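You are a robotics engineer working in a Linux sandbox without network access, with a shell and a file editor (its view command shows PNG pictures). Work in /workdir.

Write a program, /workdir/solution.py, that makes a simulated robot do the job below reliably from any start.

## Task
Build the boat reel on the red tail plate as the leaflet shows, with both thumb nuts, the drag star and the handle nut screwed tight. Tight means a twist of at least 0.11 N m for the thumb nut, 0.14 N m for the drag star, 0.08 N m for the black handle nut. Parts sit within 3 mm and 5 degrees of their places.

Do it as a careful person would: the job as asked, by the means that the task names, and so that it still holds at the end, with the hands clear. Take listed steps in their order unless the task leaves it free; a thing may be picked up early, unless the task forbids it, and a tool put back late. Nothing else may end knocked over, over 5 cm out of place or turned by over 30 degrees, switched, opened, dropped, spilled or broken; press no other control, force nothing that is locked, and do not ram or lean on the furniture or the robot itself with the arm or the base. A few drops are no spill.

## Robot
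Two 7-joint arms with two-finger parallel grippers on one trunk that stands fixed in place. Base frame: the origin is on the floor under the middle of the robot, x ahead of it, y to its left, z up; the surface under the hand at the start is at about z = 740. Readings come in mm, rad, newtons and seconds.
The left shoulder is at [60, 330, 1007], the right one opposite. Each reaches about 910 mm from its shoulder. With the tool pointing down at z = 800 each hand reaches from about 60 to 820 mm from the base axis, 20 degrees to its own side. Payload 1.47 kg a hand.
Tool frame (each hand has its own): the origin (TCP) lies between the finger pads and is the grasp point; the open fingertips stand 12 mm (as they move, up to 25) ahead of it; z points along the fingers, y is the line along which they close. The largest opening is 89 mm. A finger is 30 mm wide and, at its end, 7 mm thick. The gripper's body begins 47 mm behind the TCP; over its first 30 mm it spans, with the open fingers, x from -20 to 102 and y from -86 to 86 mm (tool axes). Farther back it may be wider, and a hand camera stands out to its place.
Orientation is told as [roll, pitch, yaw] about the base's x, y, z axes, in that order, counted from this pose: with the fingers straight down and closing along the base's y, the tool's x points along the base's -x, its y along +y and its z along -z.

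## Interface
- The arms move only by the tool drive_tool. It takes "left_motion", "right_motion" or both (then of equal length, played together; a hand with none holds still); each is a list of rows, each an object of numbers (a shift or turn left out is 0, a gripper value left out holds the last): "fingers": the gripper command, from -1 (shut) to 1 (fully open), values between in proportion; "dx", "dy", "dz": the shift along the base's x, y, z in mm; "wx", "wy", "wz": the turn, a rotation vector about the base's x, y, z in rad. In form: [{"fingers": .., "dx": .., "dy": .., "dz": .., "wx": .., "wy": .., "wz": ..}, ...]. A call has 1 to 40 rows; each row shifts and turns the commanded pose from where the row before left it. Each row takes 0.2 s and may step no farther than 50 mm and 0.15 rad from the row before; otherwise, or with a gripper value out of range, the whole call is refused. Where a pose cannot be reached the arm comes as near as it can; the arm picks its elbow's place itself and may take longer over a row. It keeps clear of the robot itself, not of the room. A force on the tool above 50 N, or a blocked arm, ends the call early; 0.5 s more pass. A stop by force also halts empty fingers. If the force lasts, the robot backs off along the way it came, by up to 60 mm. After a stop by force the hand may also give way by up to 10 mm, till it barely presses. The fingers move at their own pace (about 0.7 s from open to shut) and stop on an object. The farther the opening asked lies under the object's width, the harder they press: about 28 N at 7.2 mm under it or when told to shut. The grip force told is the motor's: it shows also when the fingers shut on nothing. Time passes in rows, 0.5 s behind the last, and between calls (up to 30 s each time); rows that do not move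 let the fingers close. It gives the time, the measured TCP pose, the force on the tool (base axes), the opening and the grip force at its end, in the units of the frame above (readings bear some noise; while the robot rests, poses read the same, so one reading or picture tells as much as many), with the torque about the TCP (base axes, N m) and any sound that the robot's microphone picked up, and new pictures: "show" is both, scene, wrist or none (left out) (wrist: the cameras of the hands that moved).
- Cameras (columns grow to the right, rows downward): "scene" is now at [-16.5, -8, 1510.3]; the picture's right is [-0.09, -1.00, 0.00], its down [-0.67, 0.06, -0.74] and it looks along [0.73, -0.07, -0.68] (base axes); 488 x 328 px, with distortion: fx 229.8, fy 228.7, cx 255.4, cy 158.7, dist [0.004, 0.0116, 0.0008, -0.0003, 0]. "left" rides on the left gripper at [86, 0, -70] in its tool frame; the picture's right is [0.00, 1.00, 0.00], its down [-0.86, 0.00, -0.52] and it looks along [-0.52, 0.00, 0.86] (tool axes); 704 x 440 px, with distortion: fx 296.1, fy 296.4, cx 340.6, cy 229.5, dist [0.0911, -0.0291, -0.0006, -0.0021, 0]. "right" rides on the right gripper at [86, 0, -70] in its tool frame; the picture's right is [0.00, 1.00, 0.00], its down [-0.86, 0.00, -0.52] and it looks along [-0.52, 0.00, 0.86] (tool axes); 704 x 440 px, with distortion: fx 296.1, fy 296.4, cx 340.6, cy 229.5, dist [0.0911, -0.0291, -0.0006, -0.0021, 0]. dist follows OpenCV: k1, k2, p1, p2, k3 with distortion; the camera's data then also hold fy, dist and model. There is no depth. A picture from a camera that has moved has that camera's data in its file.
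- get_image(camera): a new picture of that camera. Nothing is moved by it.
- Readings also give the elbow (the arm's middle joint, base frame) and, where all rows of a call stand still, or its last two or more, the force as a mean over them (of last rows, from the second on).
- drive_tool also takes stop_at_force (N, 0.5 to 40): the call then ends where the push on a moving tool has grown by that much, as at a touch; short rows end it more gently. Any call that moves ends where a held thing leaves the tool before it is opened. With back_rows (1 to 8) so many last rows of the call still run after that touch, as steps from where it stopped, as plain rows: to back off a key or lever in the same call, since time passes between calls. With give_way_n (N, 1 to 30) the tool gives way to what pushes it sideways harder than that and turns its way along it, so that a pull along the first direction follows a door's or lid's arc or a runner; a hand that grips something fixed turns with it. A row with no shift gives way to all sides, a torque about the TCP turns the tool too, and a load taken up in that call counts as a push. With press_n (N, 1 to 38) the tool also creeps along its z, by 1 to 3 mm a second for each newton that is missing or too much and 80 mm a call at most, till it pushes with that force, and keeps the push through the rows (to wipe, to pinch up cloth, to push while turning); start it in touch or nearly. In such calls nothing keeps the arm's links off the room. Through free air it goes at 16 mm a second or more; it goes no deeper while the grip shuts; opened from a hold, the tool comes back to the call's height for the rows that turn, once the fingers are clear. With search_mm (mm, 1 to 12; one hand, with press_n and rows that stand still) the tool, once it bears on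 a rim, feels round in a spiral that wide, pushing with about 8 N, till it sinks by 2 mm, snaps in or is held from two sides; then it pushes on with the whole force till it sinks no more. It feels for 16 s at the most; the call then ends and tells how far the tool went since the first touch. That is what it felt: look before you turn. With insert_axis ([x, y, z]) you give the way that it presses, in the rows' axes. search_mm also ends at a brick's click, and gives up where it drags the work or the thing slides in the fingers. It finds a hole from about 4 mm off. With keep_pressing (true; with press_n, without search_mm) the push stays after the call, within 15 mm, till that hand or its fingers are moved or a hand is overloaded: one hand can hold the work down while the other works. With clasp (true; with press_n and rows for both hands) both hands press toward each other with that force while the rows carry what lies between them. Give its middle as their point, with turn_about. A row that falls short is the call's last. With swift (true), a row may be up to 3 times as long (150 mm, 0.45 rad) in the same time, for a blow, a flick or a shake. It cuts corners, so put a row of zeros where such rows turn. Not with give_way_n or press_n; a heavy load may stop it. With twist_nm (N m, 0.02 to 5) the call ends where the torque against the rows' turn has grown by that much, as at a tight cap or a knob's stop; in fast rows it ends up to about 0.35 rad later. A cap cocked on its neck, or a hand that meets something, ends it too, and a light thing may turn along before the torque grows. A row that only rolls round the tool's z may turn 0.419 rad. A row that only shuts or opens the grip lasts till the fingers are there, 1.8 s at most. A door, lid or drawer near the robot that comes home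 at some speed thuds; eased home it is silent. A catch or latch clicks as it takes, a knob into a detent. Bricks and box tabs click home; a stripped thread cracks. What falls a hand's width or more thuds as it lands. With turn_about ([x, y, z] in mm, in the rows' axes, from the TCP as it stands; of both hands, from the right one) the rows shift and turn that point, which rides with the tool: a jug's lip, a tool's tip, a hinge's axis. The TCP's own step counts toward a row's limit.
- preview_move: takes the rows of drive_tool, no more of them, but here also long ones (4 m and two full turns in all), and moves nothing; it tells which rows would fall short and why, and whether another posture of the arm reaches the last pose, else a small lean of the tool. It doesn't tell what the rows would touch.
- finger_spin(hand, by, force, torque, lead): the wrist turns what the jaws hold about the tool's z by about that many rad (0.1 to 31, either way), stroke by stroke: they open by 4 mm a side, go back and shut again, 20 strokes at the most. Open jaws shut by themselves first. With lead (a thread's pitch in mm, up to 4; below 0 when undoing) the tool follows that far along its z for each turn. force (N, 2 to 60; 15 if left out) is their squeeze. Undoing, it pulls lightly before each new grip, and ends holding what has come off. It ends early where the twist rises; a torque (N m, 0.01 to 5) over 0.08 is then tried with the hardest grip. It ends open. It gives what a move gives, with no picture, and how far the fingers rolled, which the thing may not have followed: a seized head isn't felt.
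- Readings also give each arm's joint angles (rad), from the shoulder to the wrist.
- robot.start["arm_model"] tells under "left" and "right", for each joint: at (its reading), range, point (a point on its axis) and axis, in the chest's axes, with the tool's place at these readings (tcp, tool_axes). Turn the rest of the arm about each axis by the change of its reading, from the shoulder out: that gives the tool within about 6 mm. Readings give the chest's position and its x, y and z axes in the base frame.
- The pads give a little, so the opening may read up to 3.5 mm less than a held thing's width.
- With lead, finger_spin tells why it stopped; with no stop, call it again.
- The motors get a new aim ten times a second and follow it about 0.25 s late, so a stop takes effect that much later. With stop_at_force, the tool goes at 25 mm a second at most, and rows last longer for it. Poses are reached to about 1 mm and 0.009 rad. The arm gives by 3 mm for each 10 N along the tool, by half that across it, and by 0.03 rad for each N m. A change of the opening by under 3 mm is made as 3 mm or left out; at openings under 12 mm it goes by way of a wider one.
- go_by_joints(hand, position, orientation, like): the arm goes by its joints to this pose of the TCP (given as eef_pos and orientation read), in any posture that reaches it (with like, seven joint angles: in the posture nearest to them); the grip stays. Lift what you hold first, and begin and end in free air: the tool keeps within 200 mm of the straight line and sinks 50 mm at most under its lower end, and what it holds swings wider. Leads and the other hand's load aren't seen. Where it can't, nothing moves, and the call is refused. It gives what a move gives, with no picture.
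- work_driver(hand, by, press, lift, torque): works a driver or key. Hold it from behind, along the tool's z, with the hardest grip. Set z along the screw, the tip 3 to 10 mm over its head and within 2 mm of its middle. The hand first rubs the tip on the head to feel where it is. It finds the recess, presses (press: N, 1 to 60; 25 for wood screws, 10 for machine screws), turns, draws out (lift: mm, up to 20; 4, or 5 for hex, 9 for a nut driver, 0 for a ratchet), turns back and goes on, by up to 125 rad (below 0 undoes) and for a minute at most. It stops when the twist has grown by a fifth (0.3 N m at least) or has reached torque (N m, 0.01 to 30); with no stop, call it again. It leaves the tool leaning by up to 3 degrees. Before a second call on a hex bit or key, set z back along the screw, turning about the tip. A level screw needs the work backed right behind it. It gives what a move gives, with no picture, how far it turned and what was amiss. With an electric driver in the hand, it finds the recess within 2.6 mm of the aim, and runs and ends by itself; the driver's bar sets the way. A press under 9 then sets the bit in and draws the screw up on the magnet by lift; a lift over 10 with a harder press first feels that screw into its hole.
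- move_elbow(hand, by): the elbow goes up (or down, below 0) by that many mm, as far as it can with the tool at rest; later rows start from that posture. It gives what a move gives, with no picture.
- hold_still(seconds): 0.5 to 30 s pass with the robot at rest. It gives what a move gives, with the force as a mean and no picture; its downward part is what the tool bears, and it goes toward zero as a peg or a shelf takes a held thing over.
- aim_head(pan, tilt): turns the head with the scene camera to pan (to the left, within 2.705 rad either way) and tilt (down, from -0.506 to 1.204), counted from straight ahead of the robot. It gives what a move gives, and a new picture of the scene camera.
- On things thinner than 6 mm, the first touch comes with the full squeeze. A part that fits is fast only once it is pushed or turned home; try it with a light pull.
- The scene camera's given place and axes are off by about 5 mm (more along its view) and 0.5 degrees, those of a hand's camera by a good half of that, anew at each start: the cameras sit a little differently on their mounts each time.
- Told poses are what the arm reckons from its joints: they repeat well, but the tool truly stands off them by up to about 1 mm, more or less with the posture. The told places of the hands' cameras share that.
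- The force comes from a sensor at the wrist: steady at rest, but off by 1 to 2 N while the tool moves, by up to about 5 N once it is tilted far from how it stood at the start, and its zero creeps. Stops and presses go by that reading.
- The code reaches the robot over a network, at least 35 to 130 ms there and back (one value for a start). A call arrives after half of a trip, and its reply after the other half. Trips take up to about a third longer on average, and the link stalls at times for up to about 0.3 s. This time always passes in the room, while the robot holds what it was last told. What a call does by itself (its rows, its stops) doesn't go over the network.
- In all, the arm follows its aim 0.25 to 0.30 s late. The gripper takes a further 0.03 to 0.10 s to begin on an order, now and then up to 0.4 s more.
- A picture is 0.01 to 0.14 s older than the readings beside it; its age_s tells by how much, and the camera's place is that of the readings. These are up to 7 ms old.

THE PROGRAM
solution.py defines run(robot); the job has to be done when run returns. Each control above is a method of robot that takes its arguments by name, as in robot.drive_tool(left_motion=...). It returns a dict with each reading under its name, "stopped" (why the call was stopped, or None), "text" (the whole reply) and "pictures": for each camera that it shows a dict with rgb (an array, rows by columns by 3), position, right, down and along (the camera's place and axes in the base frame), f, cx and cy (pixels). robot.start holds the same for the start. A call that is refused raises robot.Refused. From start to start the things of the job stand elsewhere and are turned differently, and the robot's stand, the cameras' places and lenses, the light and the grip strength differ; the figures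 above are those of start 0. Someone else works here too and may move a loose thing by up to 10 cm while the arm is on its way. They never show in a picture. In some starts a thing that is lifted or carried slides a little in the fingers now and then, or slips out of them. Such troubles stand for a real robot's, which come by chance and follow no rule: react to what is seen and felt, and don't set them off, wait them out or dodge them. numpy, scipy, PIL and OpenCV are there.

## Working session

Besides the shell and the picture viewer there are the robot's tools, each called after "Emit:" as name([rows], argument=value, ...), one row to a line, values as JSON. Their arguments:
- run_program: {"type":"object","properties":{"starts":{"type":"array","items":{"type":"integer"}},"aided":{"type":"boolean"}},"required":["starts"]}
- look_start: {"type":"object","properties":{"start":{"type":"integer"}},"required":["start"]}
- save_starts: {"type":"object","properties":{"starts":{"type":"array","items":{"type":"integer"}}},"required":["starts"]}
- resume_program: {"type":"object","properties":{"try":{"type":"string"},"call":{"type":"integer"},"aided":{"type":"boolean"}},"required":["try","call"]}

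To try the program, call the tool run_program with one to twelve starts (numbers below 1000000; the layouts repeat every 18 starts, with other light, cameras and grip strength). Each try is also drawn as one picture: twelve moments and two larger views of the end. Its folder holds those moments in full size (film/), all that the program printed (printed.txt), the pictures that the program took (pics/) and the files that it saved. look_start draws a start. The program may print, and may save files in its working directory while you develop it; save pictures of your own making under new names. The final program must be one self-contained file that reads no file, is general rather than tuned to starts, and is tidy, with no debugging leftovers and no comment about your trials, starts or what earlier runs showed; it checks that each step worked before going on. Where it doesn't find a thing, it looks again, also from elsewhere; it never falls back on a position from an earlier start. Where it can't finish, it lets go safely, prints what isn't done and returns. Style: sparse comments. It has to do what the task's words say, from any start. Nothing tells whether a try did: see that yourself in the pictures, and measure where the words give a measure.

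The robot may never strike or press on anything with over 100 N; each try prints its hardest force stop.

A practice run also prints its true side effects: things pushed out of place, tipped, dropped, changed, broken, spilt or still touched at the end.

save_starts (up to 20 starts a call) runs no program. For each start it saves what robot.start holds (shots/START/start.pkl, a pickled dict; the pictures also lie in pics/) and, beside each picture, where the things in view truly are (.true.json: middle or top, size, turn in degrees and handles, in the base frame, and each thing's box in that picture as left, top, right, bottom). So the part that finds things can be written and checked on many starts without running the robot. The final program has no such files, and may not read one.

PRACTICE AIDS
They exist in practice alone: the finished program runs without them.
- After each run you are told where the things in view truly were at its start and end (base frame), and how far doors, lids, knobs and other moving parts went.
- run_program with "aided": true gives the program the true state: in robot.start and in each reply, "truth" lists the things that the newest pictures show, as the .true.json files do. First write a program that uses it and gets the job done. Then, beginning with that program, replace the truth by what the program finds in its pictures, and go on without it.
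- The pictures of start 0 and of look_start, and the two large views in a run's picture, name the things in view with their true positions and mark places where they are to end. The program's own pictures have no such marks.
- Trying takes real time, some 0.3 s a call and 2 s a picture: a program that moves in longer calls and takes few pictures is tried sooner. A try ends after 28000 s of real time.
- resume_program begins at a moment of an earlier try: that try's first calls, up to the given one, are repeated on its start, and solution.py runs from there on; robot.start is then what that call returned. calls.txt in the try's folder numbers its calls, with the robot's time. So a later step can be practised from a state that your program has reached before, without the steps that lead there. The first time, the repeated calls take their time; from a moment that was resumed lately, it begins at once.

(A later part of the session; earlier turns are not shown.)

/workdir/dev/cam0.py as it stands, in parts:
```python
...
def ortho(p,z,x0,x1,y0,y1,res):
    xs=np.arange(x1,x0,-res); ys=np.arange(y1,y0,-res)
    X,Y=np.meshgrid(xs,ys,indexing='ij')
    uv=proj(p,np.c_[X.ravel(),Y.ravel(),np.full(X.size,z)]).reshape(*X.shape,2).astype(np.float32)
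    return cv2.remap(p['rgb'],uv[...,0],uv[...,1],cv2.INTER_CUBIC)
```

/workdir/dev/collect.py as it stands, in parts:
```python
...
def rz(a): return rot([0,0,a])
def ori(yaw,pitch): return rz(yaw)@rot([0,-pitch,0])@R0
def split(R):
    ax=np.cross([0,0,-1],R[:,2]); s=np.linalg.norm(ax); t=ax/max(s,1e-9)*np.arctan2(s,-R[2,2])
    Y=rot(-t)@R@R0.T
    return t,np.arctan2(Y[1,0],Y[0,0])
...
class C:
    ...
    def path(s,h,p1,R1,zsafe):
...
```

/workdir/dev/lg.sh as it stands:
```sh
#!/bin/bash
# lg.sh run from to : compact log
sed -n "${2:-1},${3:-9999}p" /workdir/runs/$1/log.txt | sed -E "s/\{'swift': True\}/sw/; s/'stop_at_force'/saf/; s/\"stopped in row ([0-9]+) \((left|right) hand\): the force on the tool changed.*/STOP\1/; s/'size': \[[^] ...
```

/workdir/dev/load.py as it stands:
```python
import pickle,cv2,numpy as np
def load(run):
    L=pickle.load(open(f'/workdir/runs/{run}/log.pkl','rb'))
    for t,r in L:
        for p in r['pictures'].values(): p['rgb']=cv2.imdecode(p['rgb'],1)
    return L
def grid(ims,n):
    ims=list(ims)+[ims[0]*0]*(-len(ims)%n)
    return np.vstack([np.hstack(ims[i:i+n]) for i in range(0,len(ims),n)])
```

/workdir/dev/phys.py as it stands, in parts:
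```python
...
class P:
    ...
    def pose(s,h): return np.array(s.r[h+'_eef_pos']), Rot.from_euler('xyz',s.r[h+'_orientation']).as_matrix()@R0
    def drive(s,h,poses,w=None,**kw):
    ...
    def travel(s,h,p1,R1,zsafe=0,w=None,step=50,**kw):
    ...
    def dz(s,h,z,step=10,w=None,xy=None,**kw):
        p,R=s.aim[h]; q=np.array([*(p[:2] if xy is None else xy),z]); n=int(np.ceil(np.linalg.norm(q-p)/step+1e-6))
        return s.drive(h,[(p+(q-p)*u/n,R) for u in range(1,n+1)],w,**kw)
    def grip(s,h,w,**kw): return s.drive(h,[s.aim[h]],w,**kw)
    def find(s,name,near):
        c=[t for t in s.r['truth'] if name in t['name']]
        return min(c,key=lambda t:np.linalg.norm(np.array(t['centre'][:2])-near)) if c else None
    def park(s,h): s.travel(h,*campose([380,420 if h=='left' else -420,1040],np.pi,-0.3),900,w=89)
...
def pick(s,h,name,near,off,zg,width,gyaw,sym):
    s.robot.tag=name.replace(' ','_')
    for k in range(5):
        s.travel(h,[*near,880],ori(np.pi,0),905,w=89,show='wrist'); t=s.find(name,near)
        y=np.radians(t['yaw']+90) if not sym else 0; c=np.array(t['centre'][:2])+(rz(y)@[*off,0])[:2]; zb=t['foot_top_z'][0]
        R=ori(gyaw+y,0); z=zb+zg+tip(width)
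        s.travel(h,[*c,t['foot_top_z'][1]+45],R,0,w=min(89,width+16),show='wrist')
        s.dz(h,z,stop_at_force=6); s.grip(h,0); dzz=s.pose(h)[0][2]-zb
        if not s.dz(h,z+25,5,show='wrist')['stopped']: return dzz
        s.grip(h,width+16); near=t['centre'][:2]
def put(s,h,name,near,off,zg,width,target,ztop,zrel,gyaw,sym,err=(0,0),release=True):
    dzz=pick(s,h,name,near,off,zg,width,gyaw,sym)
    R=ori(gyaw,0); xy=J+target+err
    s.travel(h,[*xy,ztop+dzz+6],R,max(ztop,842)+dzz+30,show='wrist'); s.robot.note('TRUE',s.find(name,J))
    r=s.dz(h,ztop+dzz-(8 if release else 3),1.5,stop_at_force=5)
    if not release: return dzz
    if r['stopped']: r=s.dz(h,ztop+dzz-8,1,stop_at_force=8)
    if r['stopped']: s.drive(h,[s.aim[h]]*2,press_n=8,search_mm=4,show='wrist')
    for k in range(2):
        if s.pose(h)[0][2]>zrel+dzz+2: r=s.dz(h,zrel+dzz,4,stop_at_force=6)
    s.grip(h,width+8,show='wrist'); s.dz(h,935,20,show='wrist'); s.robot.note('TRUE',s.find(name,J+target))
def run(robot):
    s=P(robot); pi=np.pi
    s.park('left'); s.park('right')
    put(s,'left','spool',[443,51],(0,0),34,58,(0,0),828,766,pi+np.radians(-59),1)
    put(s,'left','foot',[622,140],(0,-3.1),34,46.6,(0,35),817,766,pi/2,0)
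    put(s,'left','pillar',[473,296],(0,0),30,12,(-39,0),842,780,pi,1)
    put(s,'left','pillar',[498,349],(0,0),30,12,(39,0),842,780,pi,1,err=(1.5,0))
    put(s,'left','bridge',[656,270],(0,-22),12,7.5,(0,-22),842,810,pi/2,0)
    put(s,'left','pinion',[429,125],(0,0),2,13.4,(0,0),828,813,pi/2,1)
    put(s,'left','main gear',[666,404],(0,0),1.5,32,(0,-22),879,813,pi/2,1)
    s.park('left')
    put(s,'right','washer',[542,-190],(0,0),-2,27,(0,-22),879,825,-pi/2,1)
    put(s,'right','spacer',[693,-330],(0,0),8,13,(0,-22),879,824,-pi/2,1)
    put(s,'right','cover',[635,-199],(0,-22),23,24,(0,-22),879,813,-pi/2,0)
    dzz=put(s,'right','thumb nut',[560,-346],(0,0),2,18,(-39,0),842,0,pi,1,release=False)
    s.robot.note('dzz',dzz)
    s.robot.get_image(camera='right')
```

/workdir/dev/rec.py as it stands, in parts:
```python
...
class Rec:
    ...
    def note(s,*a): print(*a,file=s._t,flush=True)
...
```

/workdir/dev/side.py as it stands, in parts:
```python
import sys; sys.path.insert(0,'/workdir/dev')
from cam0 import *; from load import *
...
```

View /workdir/runs/012_start10/film.png

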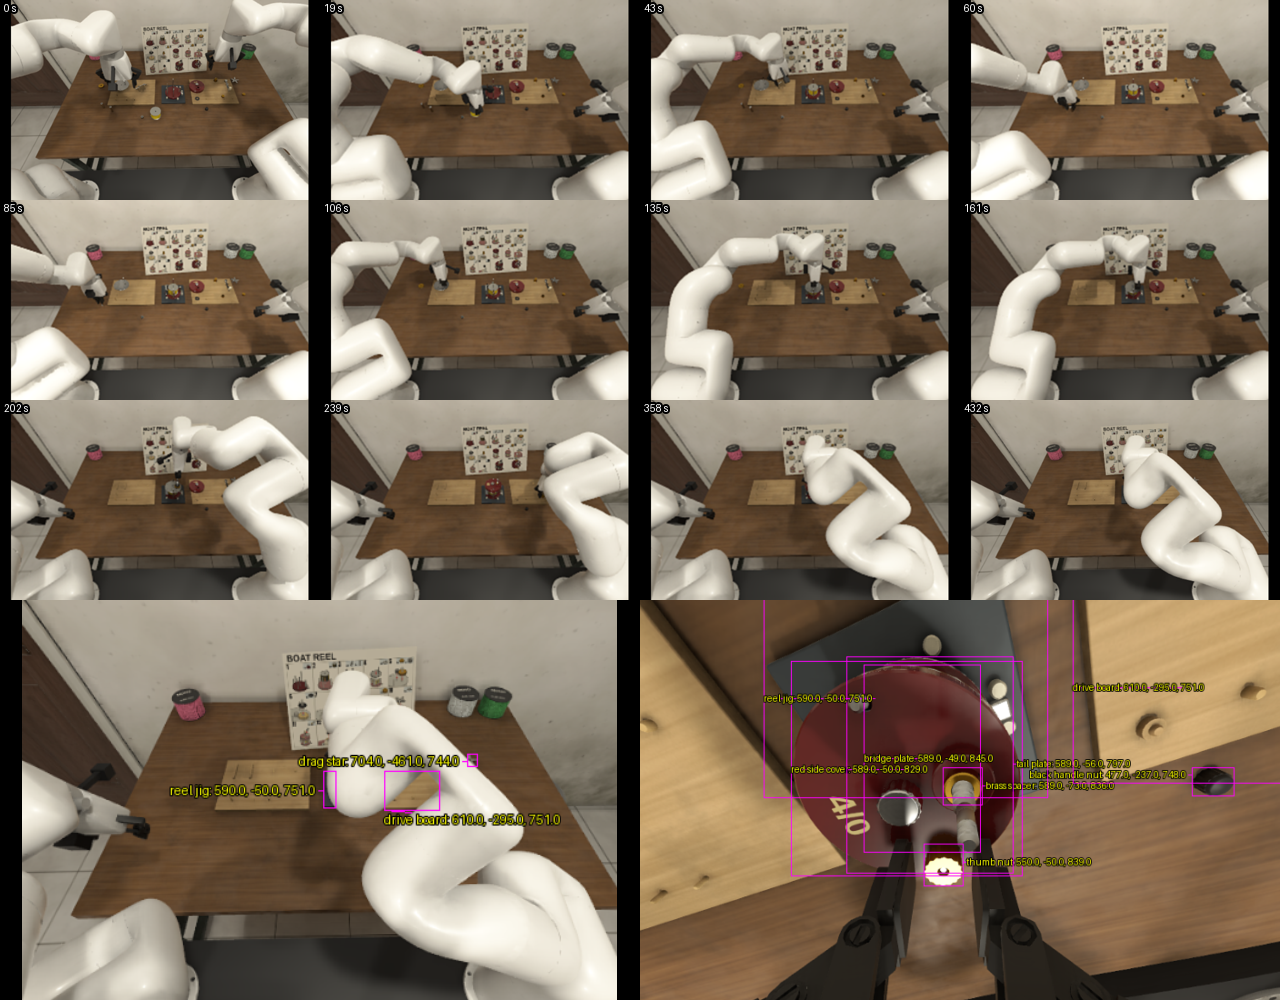

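```bash
cd /workdir
cat >> dev/phys.py <<'E'
def turn(s,h,c,a,step,lead=0,w=None,pre=(),**kw):
    p,R=s.aim[h]; n=int(np.ceil(abs(a)/step-1e-6)); c=np.array([*c,0])
    return s.drive(h,list(pre)+[(c+rz(-a*u/n)@(p-c)-[0,0,lead*a*u/n/6.283],rz(-a*u/n)@R) for u in range(1,n+1)],w,**kw)
def look(s,h,name,near):
    r=s.robot.get_image(camera=h); s.r={**s.r,'truth':r['truth']}; s.robot.note('TRUE',s.find(name,near))
def curve(s,h,c,n,step):
    out=[]
    for k in range(n):
        r=turn(s,h,c,step,0.1); out.append('%.3f:%.2f'%(r[h+'_orientation'][2],r[h+'_wrist_torque'][2]))
        if 'sound' in r['text'] or 'crack' in r['text']: out.append('SOUND')
    print(*out)
def strokes(s,h,name,c,width,a,lead,n,tw=0.06):
    for k in range(n):
        r=turn(s,h,c,a,0.3,lead,twist_nm=tw,swift=True); look(s,h,name,c)
        if r['stopped']: return
        s.grip(h,width+9); turn(s,h,c,-a,0.4,swift=True); s.grip(h,0)
E
cat > solution.py <<'E'
import sys; sys.path.insert(0,'/workdir/dev')
from phys import *
def run(robot):
    s=P(robot,136); h='right'; s.robot.tag='nut'; pi=np.pi
    s.r=s.robot.hold_still(seconds=0.5); s.aim={h:s.pose(h) for h in('left','right')}
    s.grip(h,0); curve(s,h,J+[-39,0],6,0.04); s.grip(h,28); s.dz(h,935,20)
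    dzz=put(s,h,'thumb nut',[582,-481],(0,0),2,18,(39,0),842,0,pi+1.2,1,release=False)
    s.dz(h,838+dzz,1,stop_at_force=3)
    strokes(s,h,'thumb nut',J+[39,0],18,3.0,0.75,18)
    curve(s,h,J+[39,0],24,0.05); look(s,h,'thumb nut',J+[39,0]); s.grip(h,28); s.dz(h,935,20)
E
cat > dev/p2.txt <<'E'
E
```

```text
(no output)
```

Emit:
resume_program(try="012_start10", call=136, aided=true)

```text
start 10: the program ran to its end; ended at 571 s after 107 calls; force stops 0; side effects: none; picture: runs/013_start10/film.png
truly, at the start (base frame, mm): yellow spool middle [443.0, 51.0, 761.0], turned 59.0 degrees; frame pillar middle [498.0, 349.0, 762.0], turned 126.0 degrees; frame pillar middle [473.0, 296.0, 762.0], turned 140.0 degrees; reel foot middle [622.0, 140.0, 774.0], turned -149.0 degrees; bridge plate middle [656.0, 270.0, 794.0], turned -90.0 degrees; steel pinion middle [429.0, 125.0, 746.0], turned 166.0 degrees; brass main gear middle [666.0, 404.0, 744.0], turned -28.0 degrees; black drag washer middle [542.0, -190.0, 760.0], turned -90.0 degrees; brass spacer middle [693.0, -330.0, 762.0], turned -31.0 degrees; red side cover middle [635.0, -199.0, 767.0], turned -172.0 degrees; crank handle middle [645.0, -395.0, 769.0], turned -90.0 degrees; thumb nut middle [560.0, -346.0, 757.0], turned -79.0 degrees; thumb nut middle [582.0, -481.0, 745.0], turned -81.0 degrees; drag star middle [704.0, -461.0, 744.0], turned -14.0 degrees; black handle nut middle [477.0, -237.0, 748.0], turned -173.0 degrees; drive board middle [610.0, -295.0, 751.0], turned -90.0 degrees
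truly, at the end (base frame, mm): yellow spool middle [591.0, -49.0, 787.0], turned 58.0 degrees; frame pillar middle [630.0, -51.0, 788.0], turned 122.0 degrees; frame pillar middle [552.0, -49.0, 788.0], turned 145.0 degrees; reel foot middle [591.0, -12.0, 788.0], turned -91.0 degrees; bridge plate middle [590.0, -49.0, 844.0], turned -92.0 degrees; brass spacer middle [589.0, -73.0, 836.0], turned -32.0 degrees; red side cover middle [590.0, -50.0, 829.0], turned -92.0 degrees; thumb nut middle [552.0, -49.0, 839.0], turned -134.0 degrees; thumb nut middle [630.0, -50.0, 839.0], turned -70.0 degrees; black handle nut middle [477.0, -237.0, 748.0], turned -173.0 degrees; tail plate middle [591.0, -56.0, 797.0], turned -91.0 degrees; reel jig middle [590.0, -50.0, 751.0], turned -90.0 degrees; leaflet middle [878.0, -74.0, 873.0], turned -85.0 degrees; frame board middle [610.0, 195.0, 758.0], turned -90.0 degrees; drive board middle [610.0, -295.0, 751.0], turned -90.0 degrees
2.742:0.09 2.697:0.11 2.662:0.10 2.620:0.13 2.579:0.13 2.543:0.12
-2.759:0.06 -2.811:0.09 -2.859:0.11 -2.911:0.07 -2.962:0.08 -3.009:0.08 -3.060:0.09 -3.110:0.09 3.124:0.15 3.075:0.14 3.024:0.12 2.977:0.14 2.925:0.13 2.873:0.12 2.829:0.12 2.775:0.11 2.725:0.09 2.676:0.08 2.627:0.05 2.574:0.08 2.524:0.09 2.478:0.14 2.430:0.12 2.377:0.09
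```

```bash
cd /workdir; dev/lg.sh 013_start10 1 300 230 | sed -E "s/'tilt': 0, //g" | awk 'NR<=9 || (NR>=17 && NR<=30) || NR>=78' | head -70
```

```text
137 432.9 nut hold_still {'seconds': 0.5} 
138 434.0 nut   r[551.5 -49.9 862.8|0 0.010 2.775] F[-0.2 0.2 -0.6] M[-0.05 -0.04 0.02] w17.6 g24 
139 434.8 nut   r[551.4 -49.9 862.8|0 0 2.742] F[0.0 0.0 -0.7] M[0.00 0.00 0.09] w17.6 g24 
140 435.7 nut   r[551.3 -49.9 862.8|0 0 2.697] F[-0.4 0.2 -0.4] M[-0.03 -0.03 0.11] w17.6 g24 
141 436.5 nut   r[551.4 -49.9 862.8|0 0 2.662] F[-0.2 -0.1 -0.5] M[-0.01 0.00 0.10] w17.6 g24 
142 437.4 nut   r[551.4 -49.8 862.8|0 0 2.620] F[-0.4 -0.1 -0.6] M[-0.02 -0.05 0.13] w17.6 g24 
143 438.2 nut   r[551.4 -49.8 862.8|0 0 2.579] F[-0.1 0.0 -0.5] M[-0.04 -0.03 0.13] w17.6 g24 
144 439.1 nut   r[551.4 -49.8 862.8|0 0 2.543] F[-0.1 0.1 -0.4] M[-0.04 -0.02 0.12] w17.6 g24 
145 440.1 nut   r[551.4 -49.8 862.8|0 0 2.532] F[-0.3 0.3 -0.6] M[-0.04 -0.04 0.01] w28.0 g0 
TRUE {'thumb nut', [628.0, -50.0, 853.0], 'yaw': -81.0, [849.0, 858.0]}
153 456.8 thumb_nut  {saf: 5} r[629.2 -49.9 865.7|0 0 -1.942] F[1.7 0.5 -1.0] M[0.02 -0.03 0.02] w17.6 g24 
154 457.8 thumb_nut  {saf: 3} r[629.2 -49.8 865.7|0 0 -1.941] F[0.6 0.4 -0.3] M[-0.03 0.00 0.02] w17.6 g24 
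155 460.9 thumb_nut  {'twist_nm': 0.06, 'swift': True} r[628.9 -50.2 865.3|0 0 1.340] F[0.0 0.0 -0.5] M[-0.02 -0.02 0.01] w17.6 g24 
TRUE {'thumb nut', [629.0, -50.0, 843.0], 'yaw': 107.0, [838.0, 848.0]}
157 462.0 thumb_nut   r[628.9 -50.2 865.4|0 0 1.340] F[-0.3 0.1 -0.2] M[-0.03 -0.05 0.01] w26.9 g0 
158 464.2 thumb_nut  sw r[628.3 -50.4 864.9|0 0 -1.937] F[0.2 -0.1 -0.4] M[-0.01 0.03 0.00] w26.9 g0 
159 465.3 thumb_nut   r[629.0 -49.9 865.3|0 0 -1.939] F[1.3 0.0 0.4] M[-0.06 0.00 0.02] w17.9 g24 
160 467.9 thumb_nut  {'twist_nm': 0.06, 'swift': True} r[629.0 -49.6 865.0|0 0 1.346] F[-1.6 -0.6 -0.3] M[-0.01 -0.03 0.02] w17.9 g24 
TRUE {'thumb nut', [629.0, -49.0, 843.0], 'yaw': -65.0, [838.0, 847.0]}
162 469.0 thumb_nut   r[629.0 -49.6 865.0|0 0 1.344] F[-0.1 -0.1 -0.5] M[0.01 -0.02 0.01] w26.9 g0 
163 471.2 thumb_nut  sw r[628.8 -49.9 866.2|0 0 -1.932] F[0.3 -0.1 -0.6] M[0.01 0.04 0.01] w26.9 g0 
164 472.3 thumb_nut   r[628.9 -50.3 865.2|0 0 -1.943] F[0.1 0.0 -0.3] M[0.00 0.00 0.02] w17.9 g24 
165 474.9 thumb_nut  {'twist_nm': 0.06, 'swift': True} r[629.7 -49.9 864.8|0 0 1.344] F[0.7 2.1 -0.6] M[0.02 -0.02 0.02] w17.9 g24 
213 545.3 thumb_nut  sw r[627.7 -52.6 865.4|0 0 -1.934] F[-0.5 0.2 -0.5] M[-0.03 -0.07 0.01] w26.9 g0 
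214 546.3 thumb_nut   r[628.2 -53.0 865.5|0 0 -1.937] F[2.2 -0.5 -0.3] M[0.02 -0.04 0.01] w17.6 g24 
215 547.9 thumb_nut  {'twist_nm': 0.06, 'swift': True} r[626.4 -50.9 865.1|0 0 -2.714] F[0.4 -0.7 -0.4] M[-0.04 -0.06 -0.05] w17.6 g24 ['stopped in row 4 (right hand): the torque grew by the amount asked; the commanded pose is now
TRUE {'thumb nut', [629.0, -49.0, 839.0], 'yaw': -28.0, [834.0, 844.0]}
217 548.9 thumb_nut   r[626.3 -50.7 865.1|0 0 -2.759] F[-0.2 -0.2 -0.4] M[-0.04 -0.06 0.06] w17.6 g24 
218 549.7 thumb_nut   r[626.2 -50.6 865.1|0 0 -2.811] F[-0.2 -0.2 -0.5] M[0.01 -0.07 0.09] w17.6 g24 
219 550.5 thumb_nut   r[626.2 -50.5 865.1|0 0 -2.859] F[-0.1 0.4 -0.1] M[-0.07 -0.02 0.11] w17.6 g24 
220 551.3 thumb_nut   r[626.1 -50.3 865.1|0 0 -2.911] F[-0.5 0.4 -0.1] M[-0.01 -0.08 0.07] w17.6 g24 
221 552.3 thumb_nut   r[626.1 -50.2 865.1|0 0 -2.962] F[-0.1 0.4 -0.3] M[-0.04 -0.03 0.08] w17.6 g24 
222 553.2 thumb_nut   r[626.1 -50.0 865.1|0 0 -3.009] F[-0.3 0.2 -0.5] M[-0.01 -0.05 0.08] w17.6 g24 
223 554.0 thumb_nut   r[626.1 -49.9 865.1|0 0 -3.060] F[-0.4 0.5 -0.2] M[-0.05 -0.04 0.09] w17.6 g24 
224 554.8 thumb_nut   r[626.3 -49.7 865.4|0 0 -3.110] F[-0.4 0.5 -0.2] M[-0.05 -0.03 0.09] w17.6 g24 
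225 555.8 thumb_nut   r[626.3 -49.6 865.4|0 0 3.124] F[-0.2 0.3 -0.2] M[-0.04 -0.04 0.15] w17.6 g24 
226 556.6 thumb_nut   r[626.3 -49.4 865.4|0 0 3.075] F[0.0 0.2 -0.1] M[-0.01 -0.04 0.14] w17.6 g24 
227 557.4 thumb_nut   r[626.3 -49.3 865.4|0 0 3.024] F[0.1 0.5 -0.3] M[0.01 -0.04 0.12] w17.6 g24 
228 558.2 thumb_nut   r[626.1 -49.3 865.1|0 0 2.977] F[-0.1 0.9 0.0] M[-0.06 -0.04 0.14] w17.6 g24 
229 559.1 thumb_nut   r[626.1 -49.2 865.1|0 0 2.925] F[-0.1 0.4 -0.1] M[-0.02 -0.01 0.13] w17.6 g24 
230 559.9 thumb_nut   r[626.1 -49.0 865.1|0 0 2.873] F[-0.4 0.6 -0.4] M[-0.02 -0.06 0.12] w17.9 g24 
231 560.8 thumb_nut   r[625.9 -49.0 865.1|0 0 2.829] F[-0.5 2.5 -0.2] M[0.01 -0.08 0.12] w17.9 g24 
232 561.6 thumb_nut   r[626.0 -48.8 865.2|0 0 2.775] F[-0.1 2.1 -0.3] M[-0.06 -0.05 0.11] w17.9 g24 
233 562.4 thumb_nut   r[626.1 -48.6 865.0|0 0 2.725] F[0.1 1.6 -0.4] M[0.07 -0.07 0.09] w17.9 g24 
234 563.2 thumb_nut   r[626.1 -48.5 865.1|0 0 2.676] F[0.1 2.5 0.2] M[0.06 -0.04 0.08] w17.9 g24 
235 564.1 thumb_nut   r[626.3 -48.4 865.1|0 0 2.627] F[-1.9 2.0 0.5] M[0.01 -0.03 0.05] w17.9 g24 
236 564.9 thumb_nut   r[626.3 -48.4 865.1|0 0 2.574] F[0.8 3.1 -0.4] M[0.04 -0.08 0.08] w17.6 g23 
237 565.7 thumb_nut   r[626.5 -48.1 865.1|0 0 2.524] F[0.0 2.0 -0.2] M[-0.01 -0.07 0.09] w17.6 g24 
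238 566.6 thumb_nut   r[626.9 -48.2 865.2|0 0 2.478] F[0.5 2.6 -0.4] M[-0.02 -0.05 0.14] w17.6 g24 
239 567.4 thumb_nut   r[627.1 -48.1 865.2|0 0 2.430] F[0.1 1.3 -0.4] M[-0.01 -0.07 0.12] w17.9 g24 
240 568.2 thumb_nut   r[627.3 -48.0 865.2|0 0 2.377] F[0.6 0.9 -0.4] M[0.01 -0.07 0.09] w17.9 g24 
TRUE {'thumb nut', [630.0, -50.0, 839.0], 'yaw': -70.0, [834.0, 844.0]}
242 569.4 thumb_nut   r[627.2 -49.1 865.1|0 0 2.368] F[-0.1 0.3 -0.5] M[-0.05 -0.02 0.01] w27.7 g0 
243 570.8 thumb_nut   r[627.0 -48.1 935.7|0 0 2.368] F[-0.2 0.2 -0.4] M[-0.03 -0.03 0.00] w27.7 g0 
```

```bash
cd /workdir; cat >> dev/phys.py <<'E'
def stair(s,h,name,c,width,tws,a=0.6,step=0.04):
    p0,Ra=s.aim[h]
    for tw in tws:
        s.grip(h,0); y0=s.r[h+'_orientation'][2]; r=turn(s,h,c,a,step,twist_nm=tw,show='wrist'); t=s.find(name,c); tp=s.find('tail',c)
        print('tw',tw,'turned %.3f'%((y0-r[h+'_orientation'][2])%6.283),'stop' if r['stopped'] else '-','M',r[h+'_wrist_torque'][2],'nut',t and (t['yaw'],t['centre']),'tail',tp and tp['yaw'],[l for l in r['text'].split('\n') if 'sound' in l or 'crack' in l])
        s.grip(h,width+9); s.travel(h,p0,Ra)
E
cat > solution.py <<'E'
import sys; sys.path.insert(0,'/workdir/dev')
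from phys import *
def run(robot):
    s=P(robot,136); h='right'; s.robot.tag='nut'; pi=np.pi
    s.r=s.robot.hold_still(seconds=0.5); s.aim={h:s.pose(h) for h in('left','right')}
    stair(s,h,'thumb nut',J+[-39,0],18,[0.08,0.1,0.12,0.14,0.16,0.18,0.2,0.25,0.3,0.4])
    for tq in (0.16,0.2,0.3,0.5):
        s.r=r=s.robot.finger_spin(hand=h,by=1.5,torque=tq,lead=0.75); r2=s.robot.get_image(camera=h)
        print(tq,r['text'].split('head pan')[1].split('\n')[1:],[(t['yaw'],t['centre']) for t in r2['truth'] if 'thumb' in t['name'] or 'tail' in t['name']])
E
```

```text
(no output)
```

Emit:
resume_program(try="012_start10", call=136, aided=true)

```text
start 10: the program ran to its end; ended at 560 s after 50 calls; force stops 0; side effects: none; picture: runs/014_start10/film.png
truly, at the start (base frame, mm): yellow spool middle [443.0, 51.0, 761.0], turned 59.0 degrees; frame pillar middle [498.0, 349.0, 762.0], turned 126.0 degrees; frame pillar middle [473.0, 296.0, 762.0], turned 140.0 degrees; reel foot middle [622.0, 140.0, 774.0], turned -149.0 degrees; bridge plate middle [656.0, 270.0, 794.0], turned -90.0 degrees; steel pinion middle [429.0, 125.0, 746.0], turned 166.0 degrees; brass main gear middle [666.0, 404.0, 744.0], turned -28.0 degrees; black drag washer middle [542.0, -190.0, 760.0], turned -90.0 degrees; brass spacer middle [693.0, -330.0, 762.0], turned -31.0 degrees; red side cover middle [635.0, -199.0, 767.0], turned -172.0 degrees; crank handle middle [645.0, -395.0, 769.0], turned -90.0 degrees; thumb nut middle [560.0, -346.0, 757.0], turned -79.0 degrees; thumb nut middle [582.0, -481.0, 745.0], turned -81.0 degrees; drag star middle [704.0, -461.0, 744.0], turned -14.0 degrees; black handle nut middle [477.0, -237.0, 748.0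], turned -173.0 degrees; drive board middle [610.0, -295.0, 751.0], turned -90.0 degrees
truly, at the end (base frame, mm): yellow spool middle [591.0, -50.0, 787.0], turned 58.0 degrees; frame pillar middle [552.0, -50.0, 788.0], turned 145.0 degrees; bridge plate middle [590.0, -50.0, 845.0], turned -91.0 degrees; brass spacer middle [589.0, -73.0, 836.0], turned -31.0 degrees; red side cover middle [590.0, -50.0, 829.0], turned -91.0 degrees; crank handle middle [645.0, -395.0, 769.0], turned -90.0 degrees; thumb nut middle [551.0, -49.0, 839.0], turned -161.0 degrees; thumb nut middle [582.0, -481.0, 745.0], turned -81.0 degrees; drag star middle [704.0, -461.0, 744.0], turned -14.0 degrees; tail plate middle [590.0, -56.0, 797.0], turned -91.0 degrees; reel jig middle [590.0, -50.0, 751.0], turned -90.0 degrees; drive board middle [610.0, -295.0, 751.0], turned -90.0 degrees; frame board middle [610.0, 195.0, 758.0], turned -90.0 degrees; leaflet middle [878.0, -74.0, 873.0], turned -85.0 degrees
tw 0.08 turned 0.014 stop M -0.07 nut (-124.0, [550.0, -50.0, 839.0]) tail -90.0 []
tw 0.1 turned 0.015 stop M -0.06 nut (-124.0, [550.0, -50.0, 839.0]) tail -90.0 []
tw 0.12 turned 0.031 stop M -0.06 nut (-125.0, [550.0, -50.0, 839.0]) tail -90.0 []
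tw 0.14 turned 0.065 stop M -0.05 nut (-126.0, [551.0, -50.0, 839.0]) tail -90.0 []
tw 0.16 turned 0.595 - M 0.09 nut (-136.0, [551.0, -50.0, 839.0]) tail -90.0 []
tw 0.18 turned 0.365 stop M -0.03 nut (-139.0, [551.0, -49.0, 839.0]) tail -90.0 []
tw 0.2 turned 0.600 - M 0.09 nut (-143.0, [551.0, -49.0, 839.0]) tail -90.0 []
tw 0.25 turned 0.593 - M 0.1 nut (-147.0, [551.0, -49.0, 839.0]) tail -91.0 []
tw 0.3 turned 0.593 - M 0.11 nut (-150.0, [551.0, -50.0, 839.0]) tail -90.0 []
tw 0.4 turned 0.597 - M 0.12 nut (-152.0, [551.0, -50.0, 839.0]) tail -90.0 []
0.16 ['fingers rolled: 0.995', 'strokes: 2', 'stopped: the twist at the wrist rose to the torque asked for'] [(-154.0, [551.0, -50.0, 839.0]), (-90.0, [590.0, -56.0, 797.0])]
0.2 ['fingers rolled: 1.501', 'strokes: 2'] [(-157.0, [551.0, -50.0, 839.0]), (-90.0, [590.0, -56.0, 797.0])]
0.3 ['fingers rolled: 1.501', 'strokes: 2'] [(-159.0, [551.0, -49.0, 839.0]), (-90.0, [590.0, -56.0, 797.0])]
0.5 ['fingers rolled: 1.501', 'strokes: 2'] [(-161.0, [551.0, -49.0, 839.0]), (-91.0, [590.0, -56.0, 797.0])]
```

```bash
cd /workdir
python - <<'E'
import sys; sys.path.insert(0,'dev')
from load import *; from cam0 import *
L=load('007_start4'); ims=[]
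for i,z in((37,749),(46,763),(46,756),(41,773)):
    t,r=L[i]; p=list(r['pictures'].values())[0]; X=eval(t.split('@')[1]); w=32 if i==37 else 56
    im=ortho(p,z,X[0]-w,X[0]+w,X[1]-w,X[1]+w,2*w/560)[:560,:560,::-1].copy()
    cv2.drawMarker(im,(280,280),(0,255,0)); ims.append(im)
cv2.imwrite('v/a.png',grid(ims,2))
E
```

```text
(no output)
```

View /workdir/v/a.png

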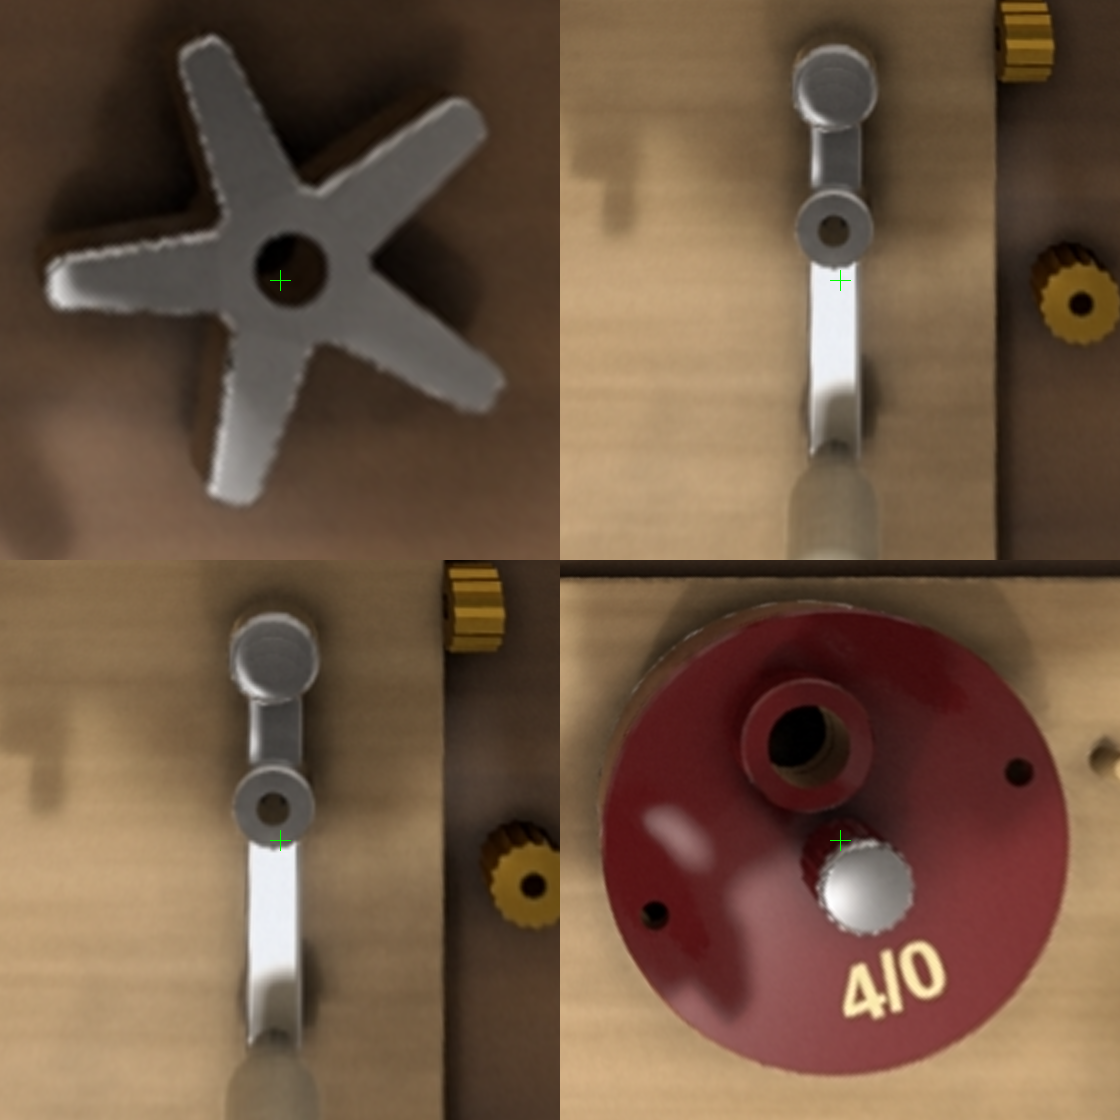

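```bash
cd /workdir; cat >> dev/phys.py <<'E'
def strokes2(s,h,name,c,width,a,lead,n,tw,gap=10):
    p,R=s.aim[h]; z=p[2]; R=ori(split(R)[1],0); out=[]
    for k in range(n):
        r=turn(s,h,c,a,0.3,lead,twist_nm=tw,show='wrist'if 1 else'none',swift=True); t=s.find(name,c)
        out.append((t and (t['yaw'],t['foot_top_z'][0]),r[h+'_eef_pos'][2],r[h+'_wrist_force'][2]))
        if r['stopped']: break
        z-=lead*a/6.283; s.grip(h,width+gap); p1,R1=s.aim[h]
        s.drive(h,[(np.array([*c,z]),rz(a*(u/8-1))@R) for u in range(1,9)]+[(np.array([*c,z]),R)],swift=True); s.grip(h,0)
    print(name,out)
E
cat > solution.py <<'E'
import sys; sys.path.insert(0,'/workdir/dev')
from phys import *
def run(robot):
    s=P(robot,243); h='right'; pi=np.pi; c=J+[-0.5,-22.5]
    s.aim={h:s.pose(h) for h in('left','right')}
    dzz=put(s,h,'star',[704,-461],(0,2.3),1.5,54,(-0.5,-22.5),879,0,3*pi/2,0,release=False)
    s.dz(h,845+dzz,1.5,stop_at_force=4,show='wrist'); look(s,h,'star',c)
    strokes2(s,h,'star',c,54,pi,1.0,24,0.08)
    for tw in (0.1,0.14,0.18,0.22):
        s.grip(h,62); s.grip(h,0); y0=s.r[h+'_orientation'][2]; r=turn(s,h,c,1.0,0.05,twist_nm=tw,show='wrist'); print(tw,'%.2f'%((y0-r[h+'_orientation'][2])%6.283),bool(r['stopped']),s.find('star',c)['yaw'],s.find('tail',c)['yaw'])
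    s.grip(h,66); s.dz(h,945,20)
    put(s,h,'crank',[645,-395],(11,0),2,15.5,(-0.5,-22.5),879,859,pi,0)
    dzz=put(s,h,'handle nut',[477,-237],(0,0),2,18,(-0.5,-22.5),879,0,pi+1.4,1,release=False)
    s.dz(h,868+dzz,1,stop_at_force=4,show='wrist'); look(s,h,'handle nut',c)
    strokes2(s,h,'handle nut',c,18,pi,0.8,24,0.06)
    stair(s,h,'handle nut',c,18,[0.08,0.1,0.12,0.14,0.16,0.2,0.2])
    s.dz(h,960,20); s.park(h); s.robot.get_image(camera='scene')
E
sed -i 's/max(ztop,842)+dzz+30,show/max(ztop,842)+dzz+30,show/' dev/phys.py; sed -i 's/ori(np.pi,0),905,w=89/ori(np.pi,0),935,w=89/' dev/phys.py
```

```text
(no output)
```

Emit:
resume_program(try="013_start10", call=243, aided=true)

```text
start 10: the program ran to its end; ended at 819 s after 135 calls; force stops 0; side effects: none; picture: runs/015_start10/film.png
truly, at the start (base frame, mm): yellow spool middle [443.0, 51.0, 761.0], turned 59.0 degrees; frame pillar middle [498.0, 349.0, 762.0], turned 126.0 degrees; frame pillar middle [473.0, 296.0, 762.0], turned 140.0 degrees; reel foot middle [622.0, 140.0, 774.0], turned -149.0 degrees; bridge plate middle [656.0, 270.0, 794.0], turned -90.0 degrees; steel pinion middle [429.0, 125.0, 746.0], turned 166.0 degrees; brass main gear middle [666.0, 404.0, 744.0], turned -28.0 degrees; black drag washer middle [542.0, -190.0, 760.0], turned -90.0 degrees; brass spacer middle [693.0, -330.0, 762.0], turned -31.0 degrees; red side cover middle [635.0, -199.0, 767.0], turned -172.0 degrees; crank handle middle [645.0, -395.0, 769.0], turned -90.0 degrees; thumb nut middle [560.0, -346.0, 757.0], turned -79.0 degrees; thumb nut middle [582.0, -481.0, 745.0], turned -81.0 degrees; drag star middle [704.0, -461.0, 744.0], turned -14.0 degrees; black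 handle nut middle [477.0, -237.0, 748.0], turned -173.0 degrees; drive board middle [610.0, -295.0, 751.0], turned -90.0 degrees
truly, at the end (base frame, mm): yellow spool middle [591.0, -49.0, 787.0], turned 58.0 degrees; frame pillar middle [552.0, -49.0, 788.0], turned 145.0 degrees; reel foot middle [591.0, -12.0, 788.0], turned -91.0 degrees; red side cover middle [590.0, -49.0, 829.0], turned -92.0 degrees; crank handle middle [579.0, -74.0, 876.0], turned -81.0 degrees; thumb nut middle [551.0, -49.0, 839.0], turned -129.0 degrees; thumb nut middle [629.0, -50.0, 839.0], turned -38.0 degrees; drag star middle [705.0, -466.0, 744.0], turned 14.0 degrees; black handle nut middle [589.0, -72.0, 877.0], turned -147.0 degrees; drive board middle [607.0, -314.0, 751.0], turned -93.0 degrees; frame board middle [610.0, 195.0, 758.0], turned -90.0 degrees
star [((14.0, 740.0), 904.0, -0.1), ((14.0, 740.0), 903.9, 0.8)]
0.1 0.19 True 14.0 -91.0
0.14 1.00 False 14.0 -91.0
0.18 0.99 False 14.0 -91.0
0.22 1.00 False 14.0 -91.0
handle nut [((7.0, 876.0), 902.9, -0.9), ((-174.0, 875.0), 901.7, -0.2), ((6.0, 875.0), 901.9, -0.5), ((-174.0, 874.0), 902.1, -0.3), ((6.0, 874.0), 900.8, -0.5), ((-174.0, 873.0), 900.7, -0.8), ((6.0, 873.0), 901.0, -0.3), ((-173.0, 872.0), 899.6, -0.6), ((7.0, 872.0), 899.4, -0.6), ((-173.0, 871.0), 899.0, -0.5), ((7.0, 871.0), 898.8, -0.8), ((-173.0, 870.0), 898.8, -0.5), ((7.0, 870.0), 898.0, -0.4), ((-147.0, 869.0), 897.7, -0.8)]
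tw 0.08 turned 0.014 stop M -0.11 nut (-147.0, [589.0, -72.0, 877.0]) tail -90.0 []
tw 0.1 turned 0.014 stop M -0.14 nut (-146.0, [589.0, -72.0, 877.0]) tail -90.0 []
tw 0.12 turned 0.017 stop M -0.13 nut (-146.0, [589.0, -72.0, 877.0]) tail -90.0 []
tw 0.14 turned 0.027 stop M -0.12 nut (-146.0, [589.0, -72.0, 877.0]) tail -90.0 []
tw 0.16 turned 0.033 stop M -0.13 nut (-146.0, [589.0, -72.0, 877.0]) tail -90.0 []
tw 0.2 turned 0.106 stop M -0.08 nut (-147.0, [589.0, -72.0, 877.0]) tail -91.0 []
tw 0.2 turned 0.127 stop M -0.08 nut (-147.0, [589.0, -72.0, 877.0]) tail -91.0 []
```

```bash
cd /workdir; dev/lg.sh 015_start10 1 48 215 | sed -E "s/'tilt': 0, //g" | cut -c1-200 | awk 'NR<=16 || NR>=31'
```

```text
244 574.1 star  sw r[704.3 -462.3 879.2|0 0 -3.137] F[0.0 0.1 -0.2] M[-0.03 -0.01 0.01] w88.5 g0 
245 575.2 star  sw r[704.5 -460.4 880.4|0 0 3.138] F[-0.4 0.1 -0.4] M[-0.02 -0.06 0.01] w88.5 g0 
246 578.1 star  sw r[702.8 -459.4 800.3|0 0 -0.466] F[-0.2 0.3 -0.3] M[-0.05 -0.04 0.01] w70.3 g0 ['right hand out of reach, approached as far as the arm can: row 10 (row 10: joint 1, 7 at its end (1 
247 578.9 star  sw r[702.8 -458.1 800.4|-0.011 0 -0.457] F[-0.2 0.4 -0.6] M[-0.06 -0.04 0.00] w70.3 g0 ['right hand out of reach, approached as far as the arm can: row 1 (row 1: joint 1, 7 at its end 
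248 581.2 star  {saf: 6} r[702.7 -457.6 771.6|0 0 -0.457] F[-0.6 -0.1 0.2] M[-0.03 -0.06 0.02] w70.3 g0 [STOP4
249 582.7 star   r[703.1 -460.4 777.0|-0.017 -0.011 -0.464] F[-2.2 -2.0 7.8] M[-0.06 0.07 0.01] w0.0 g18 
250 584.1 star   r[702.1 -457.1 787.9|-0.014 0 -0.462] F[-0.5 0.1 -0.5] M[-0.03 -0.07 0.00] w0.0 g19 
251 588.2 star  sw r[589.2 -72.7 920.8|0 0 -1.571] F[-0.5 0.5 -0.3] M[-0.09 -0.08 0.00] w0.0 g19 
252 589.2 star  sw r[589.1 -72.9 921.9|0 0 -1.569] F[-0.6 0.3 -0.5] M[-0.06 -0.09 0.00] w0.0 g19 
TRUE {'drag star', [705.0, -466.0, 744.0], 'yaw': 14.0, [740.0, 749.0]}
253 591.1 star  {saf: 5} r[589.1 -72.8 912.7|0 0 -1.569] F[-0.5 0.3 -0.3] M[-0.05 -0.08 0.01] w0.0 g19 
254 593.7 star  {saf: 4} r[589.9 -72.4 903.8|0 0 -1.569] F[-0.2 0.4 0.2] M[-0.07 -0.01 0.01] w0.0 g18 [STOP10
TRUE {'drag star', [705.0, -466.0, 744.0], 'yaw': 14.0, [740.0, 749.0]}
256 596.6 star  {'twist_nm': 0.08, 'swift': True} r[588.1 -72.7 904.0|0 0 1.567] F[-0.2 0.5 -0.1] M[-0.06 -0.03 0.01] w0.0 g19 
257 598.1 star   r[588.3 -73.0 903.6|0 0 1.567] F[-0.2 0.5 -0.2] M[-0.09 -0.04 0.00] w64.1 g0 
258 600.5 star  sw r[589.8 -72.6 903.1|0 0 -1.564] F[-0.2 0.4 -0.1] M[-0.06 -0.03 0.00] w64.1 g0 
273 630.9 star   r[589.9 -73.2 904.3|0 0 0.883] F[0.0 0.4 -0.3] M[-0.07 0.00 0.00] w66.1 g0 
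274 632.2 star   r[589.7 -73.3 945.5|0 0 0.881] F[-0.4 0.5 -0.4] M[-0.08 -0.06 0.00] w66.1 g0 
275 635.2 crank  sw r[646.1 -396.4 880.4|0 0 -3.136] F[-0.1 0.5 -0.4] M[-0.08 -0.02 0.01] w88.8 g0 
276 636.2 crank  sw r[644.8 -394.9 879.9|0 0 -3.138] F[-0.2 0.6 -0.3] M[-0.10 -0.03 0.01] w88.8 g0 
277 637.5 crank  sw r[647.0 -415.9 831.2|0 0 3.107] F[-0.2 0.6 -0.3] M[-0.10 -0.04 0.01] w31.9 g0 
278 640.3 crank  {saf: 6} r[647.0 -416.3 778.6|0 0 3.107] F[0.0 0.4 -0.5] M[-0.06 0.00 0.01] w31.9 g0 
279 641.5 crank   r[646.7 -415.8 778.6|0 0 3.107] F[-0.2 0.9 0.0] M[-0.10 -0.02 0.00] w16.0 g24 
280 643.3 crank   r[647.3 -416.3 804.1|0 0 3.107] F[0.0 0.5 -0.8] M[-0.08 -0.01 0.00] w16.0 g24 
281 646.8 crank  sw r[588.7 -72.5 911.7|0 0 3.135] F[0.0 0.2 -0.7] M[-0.04 -0.02 0.01] w16.0 g24 
TRUE {'crank handle', [577.0, -72.0, 902.0], 'yaw': -90.0, 'tilt': 1, [885.0, 920.0]}
282 649.4 crank  {saf: 5} r[590.0 -73.0 898.0|0 0 3.135] F[0.3 0.5 -0.8] M[-0.08 -0.04 0.00] w16.0 g24 
283 650.9 crank  {saf: 6} r[590.2 -72.8 886.3|0 0 3.134] F[2.6 0.8 0.3] M[-0.09 -0.06 0.01] w16.0 g24 
284 651.9 crank   r[589.2 -72.7 885.8|0 0 3.134] F[-0.1 0.6 -0.4] M[-0.09 -0.02 0.01] w23.2 g0 
285 653.1 crank   r[589.7 -72.4 935.8|0 0 3.134] F[-0.1 0.6 -0.6] M[-0.09 -0.01 0.01] w23.2 g0 
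TRUE {'crank handle', [578.0, -73.0, 876.0], 'yaw': -90.0, 'tilt': 2, [857.0, 895.0]}
286 655.4 handle_nut  sw r[476.9 -237.4 880.1|0 0 -3.141] F[-0.2 0.4 -0.5] M[-0.06 -0.04 0.01] w88.8 g0 
287 657.2 handle_nut  sw r[477.5 -236.8 800.2|0 0 -1.740] F[0.0 0.7 -0.2] M[-0.11 -0.01 0.00] w33.9 g0 
288 659.2 handle_nut  {saf: 6} r[477.0 -237.1 766.3|0 0 -1.742] F[-0.1 0.5 -0.6] M[-0.08 -0.03 0.01] w33.9 g0 
```

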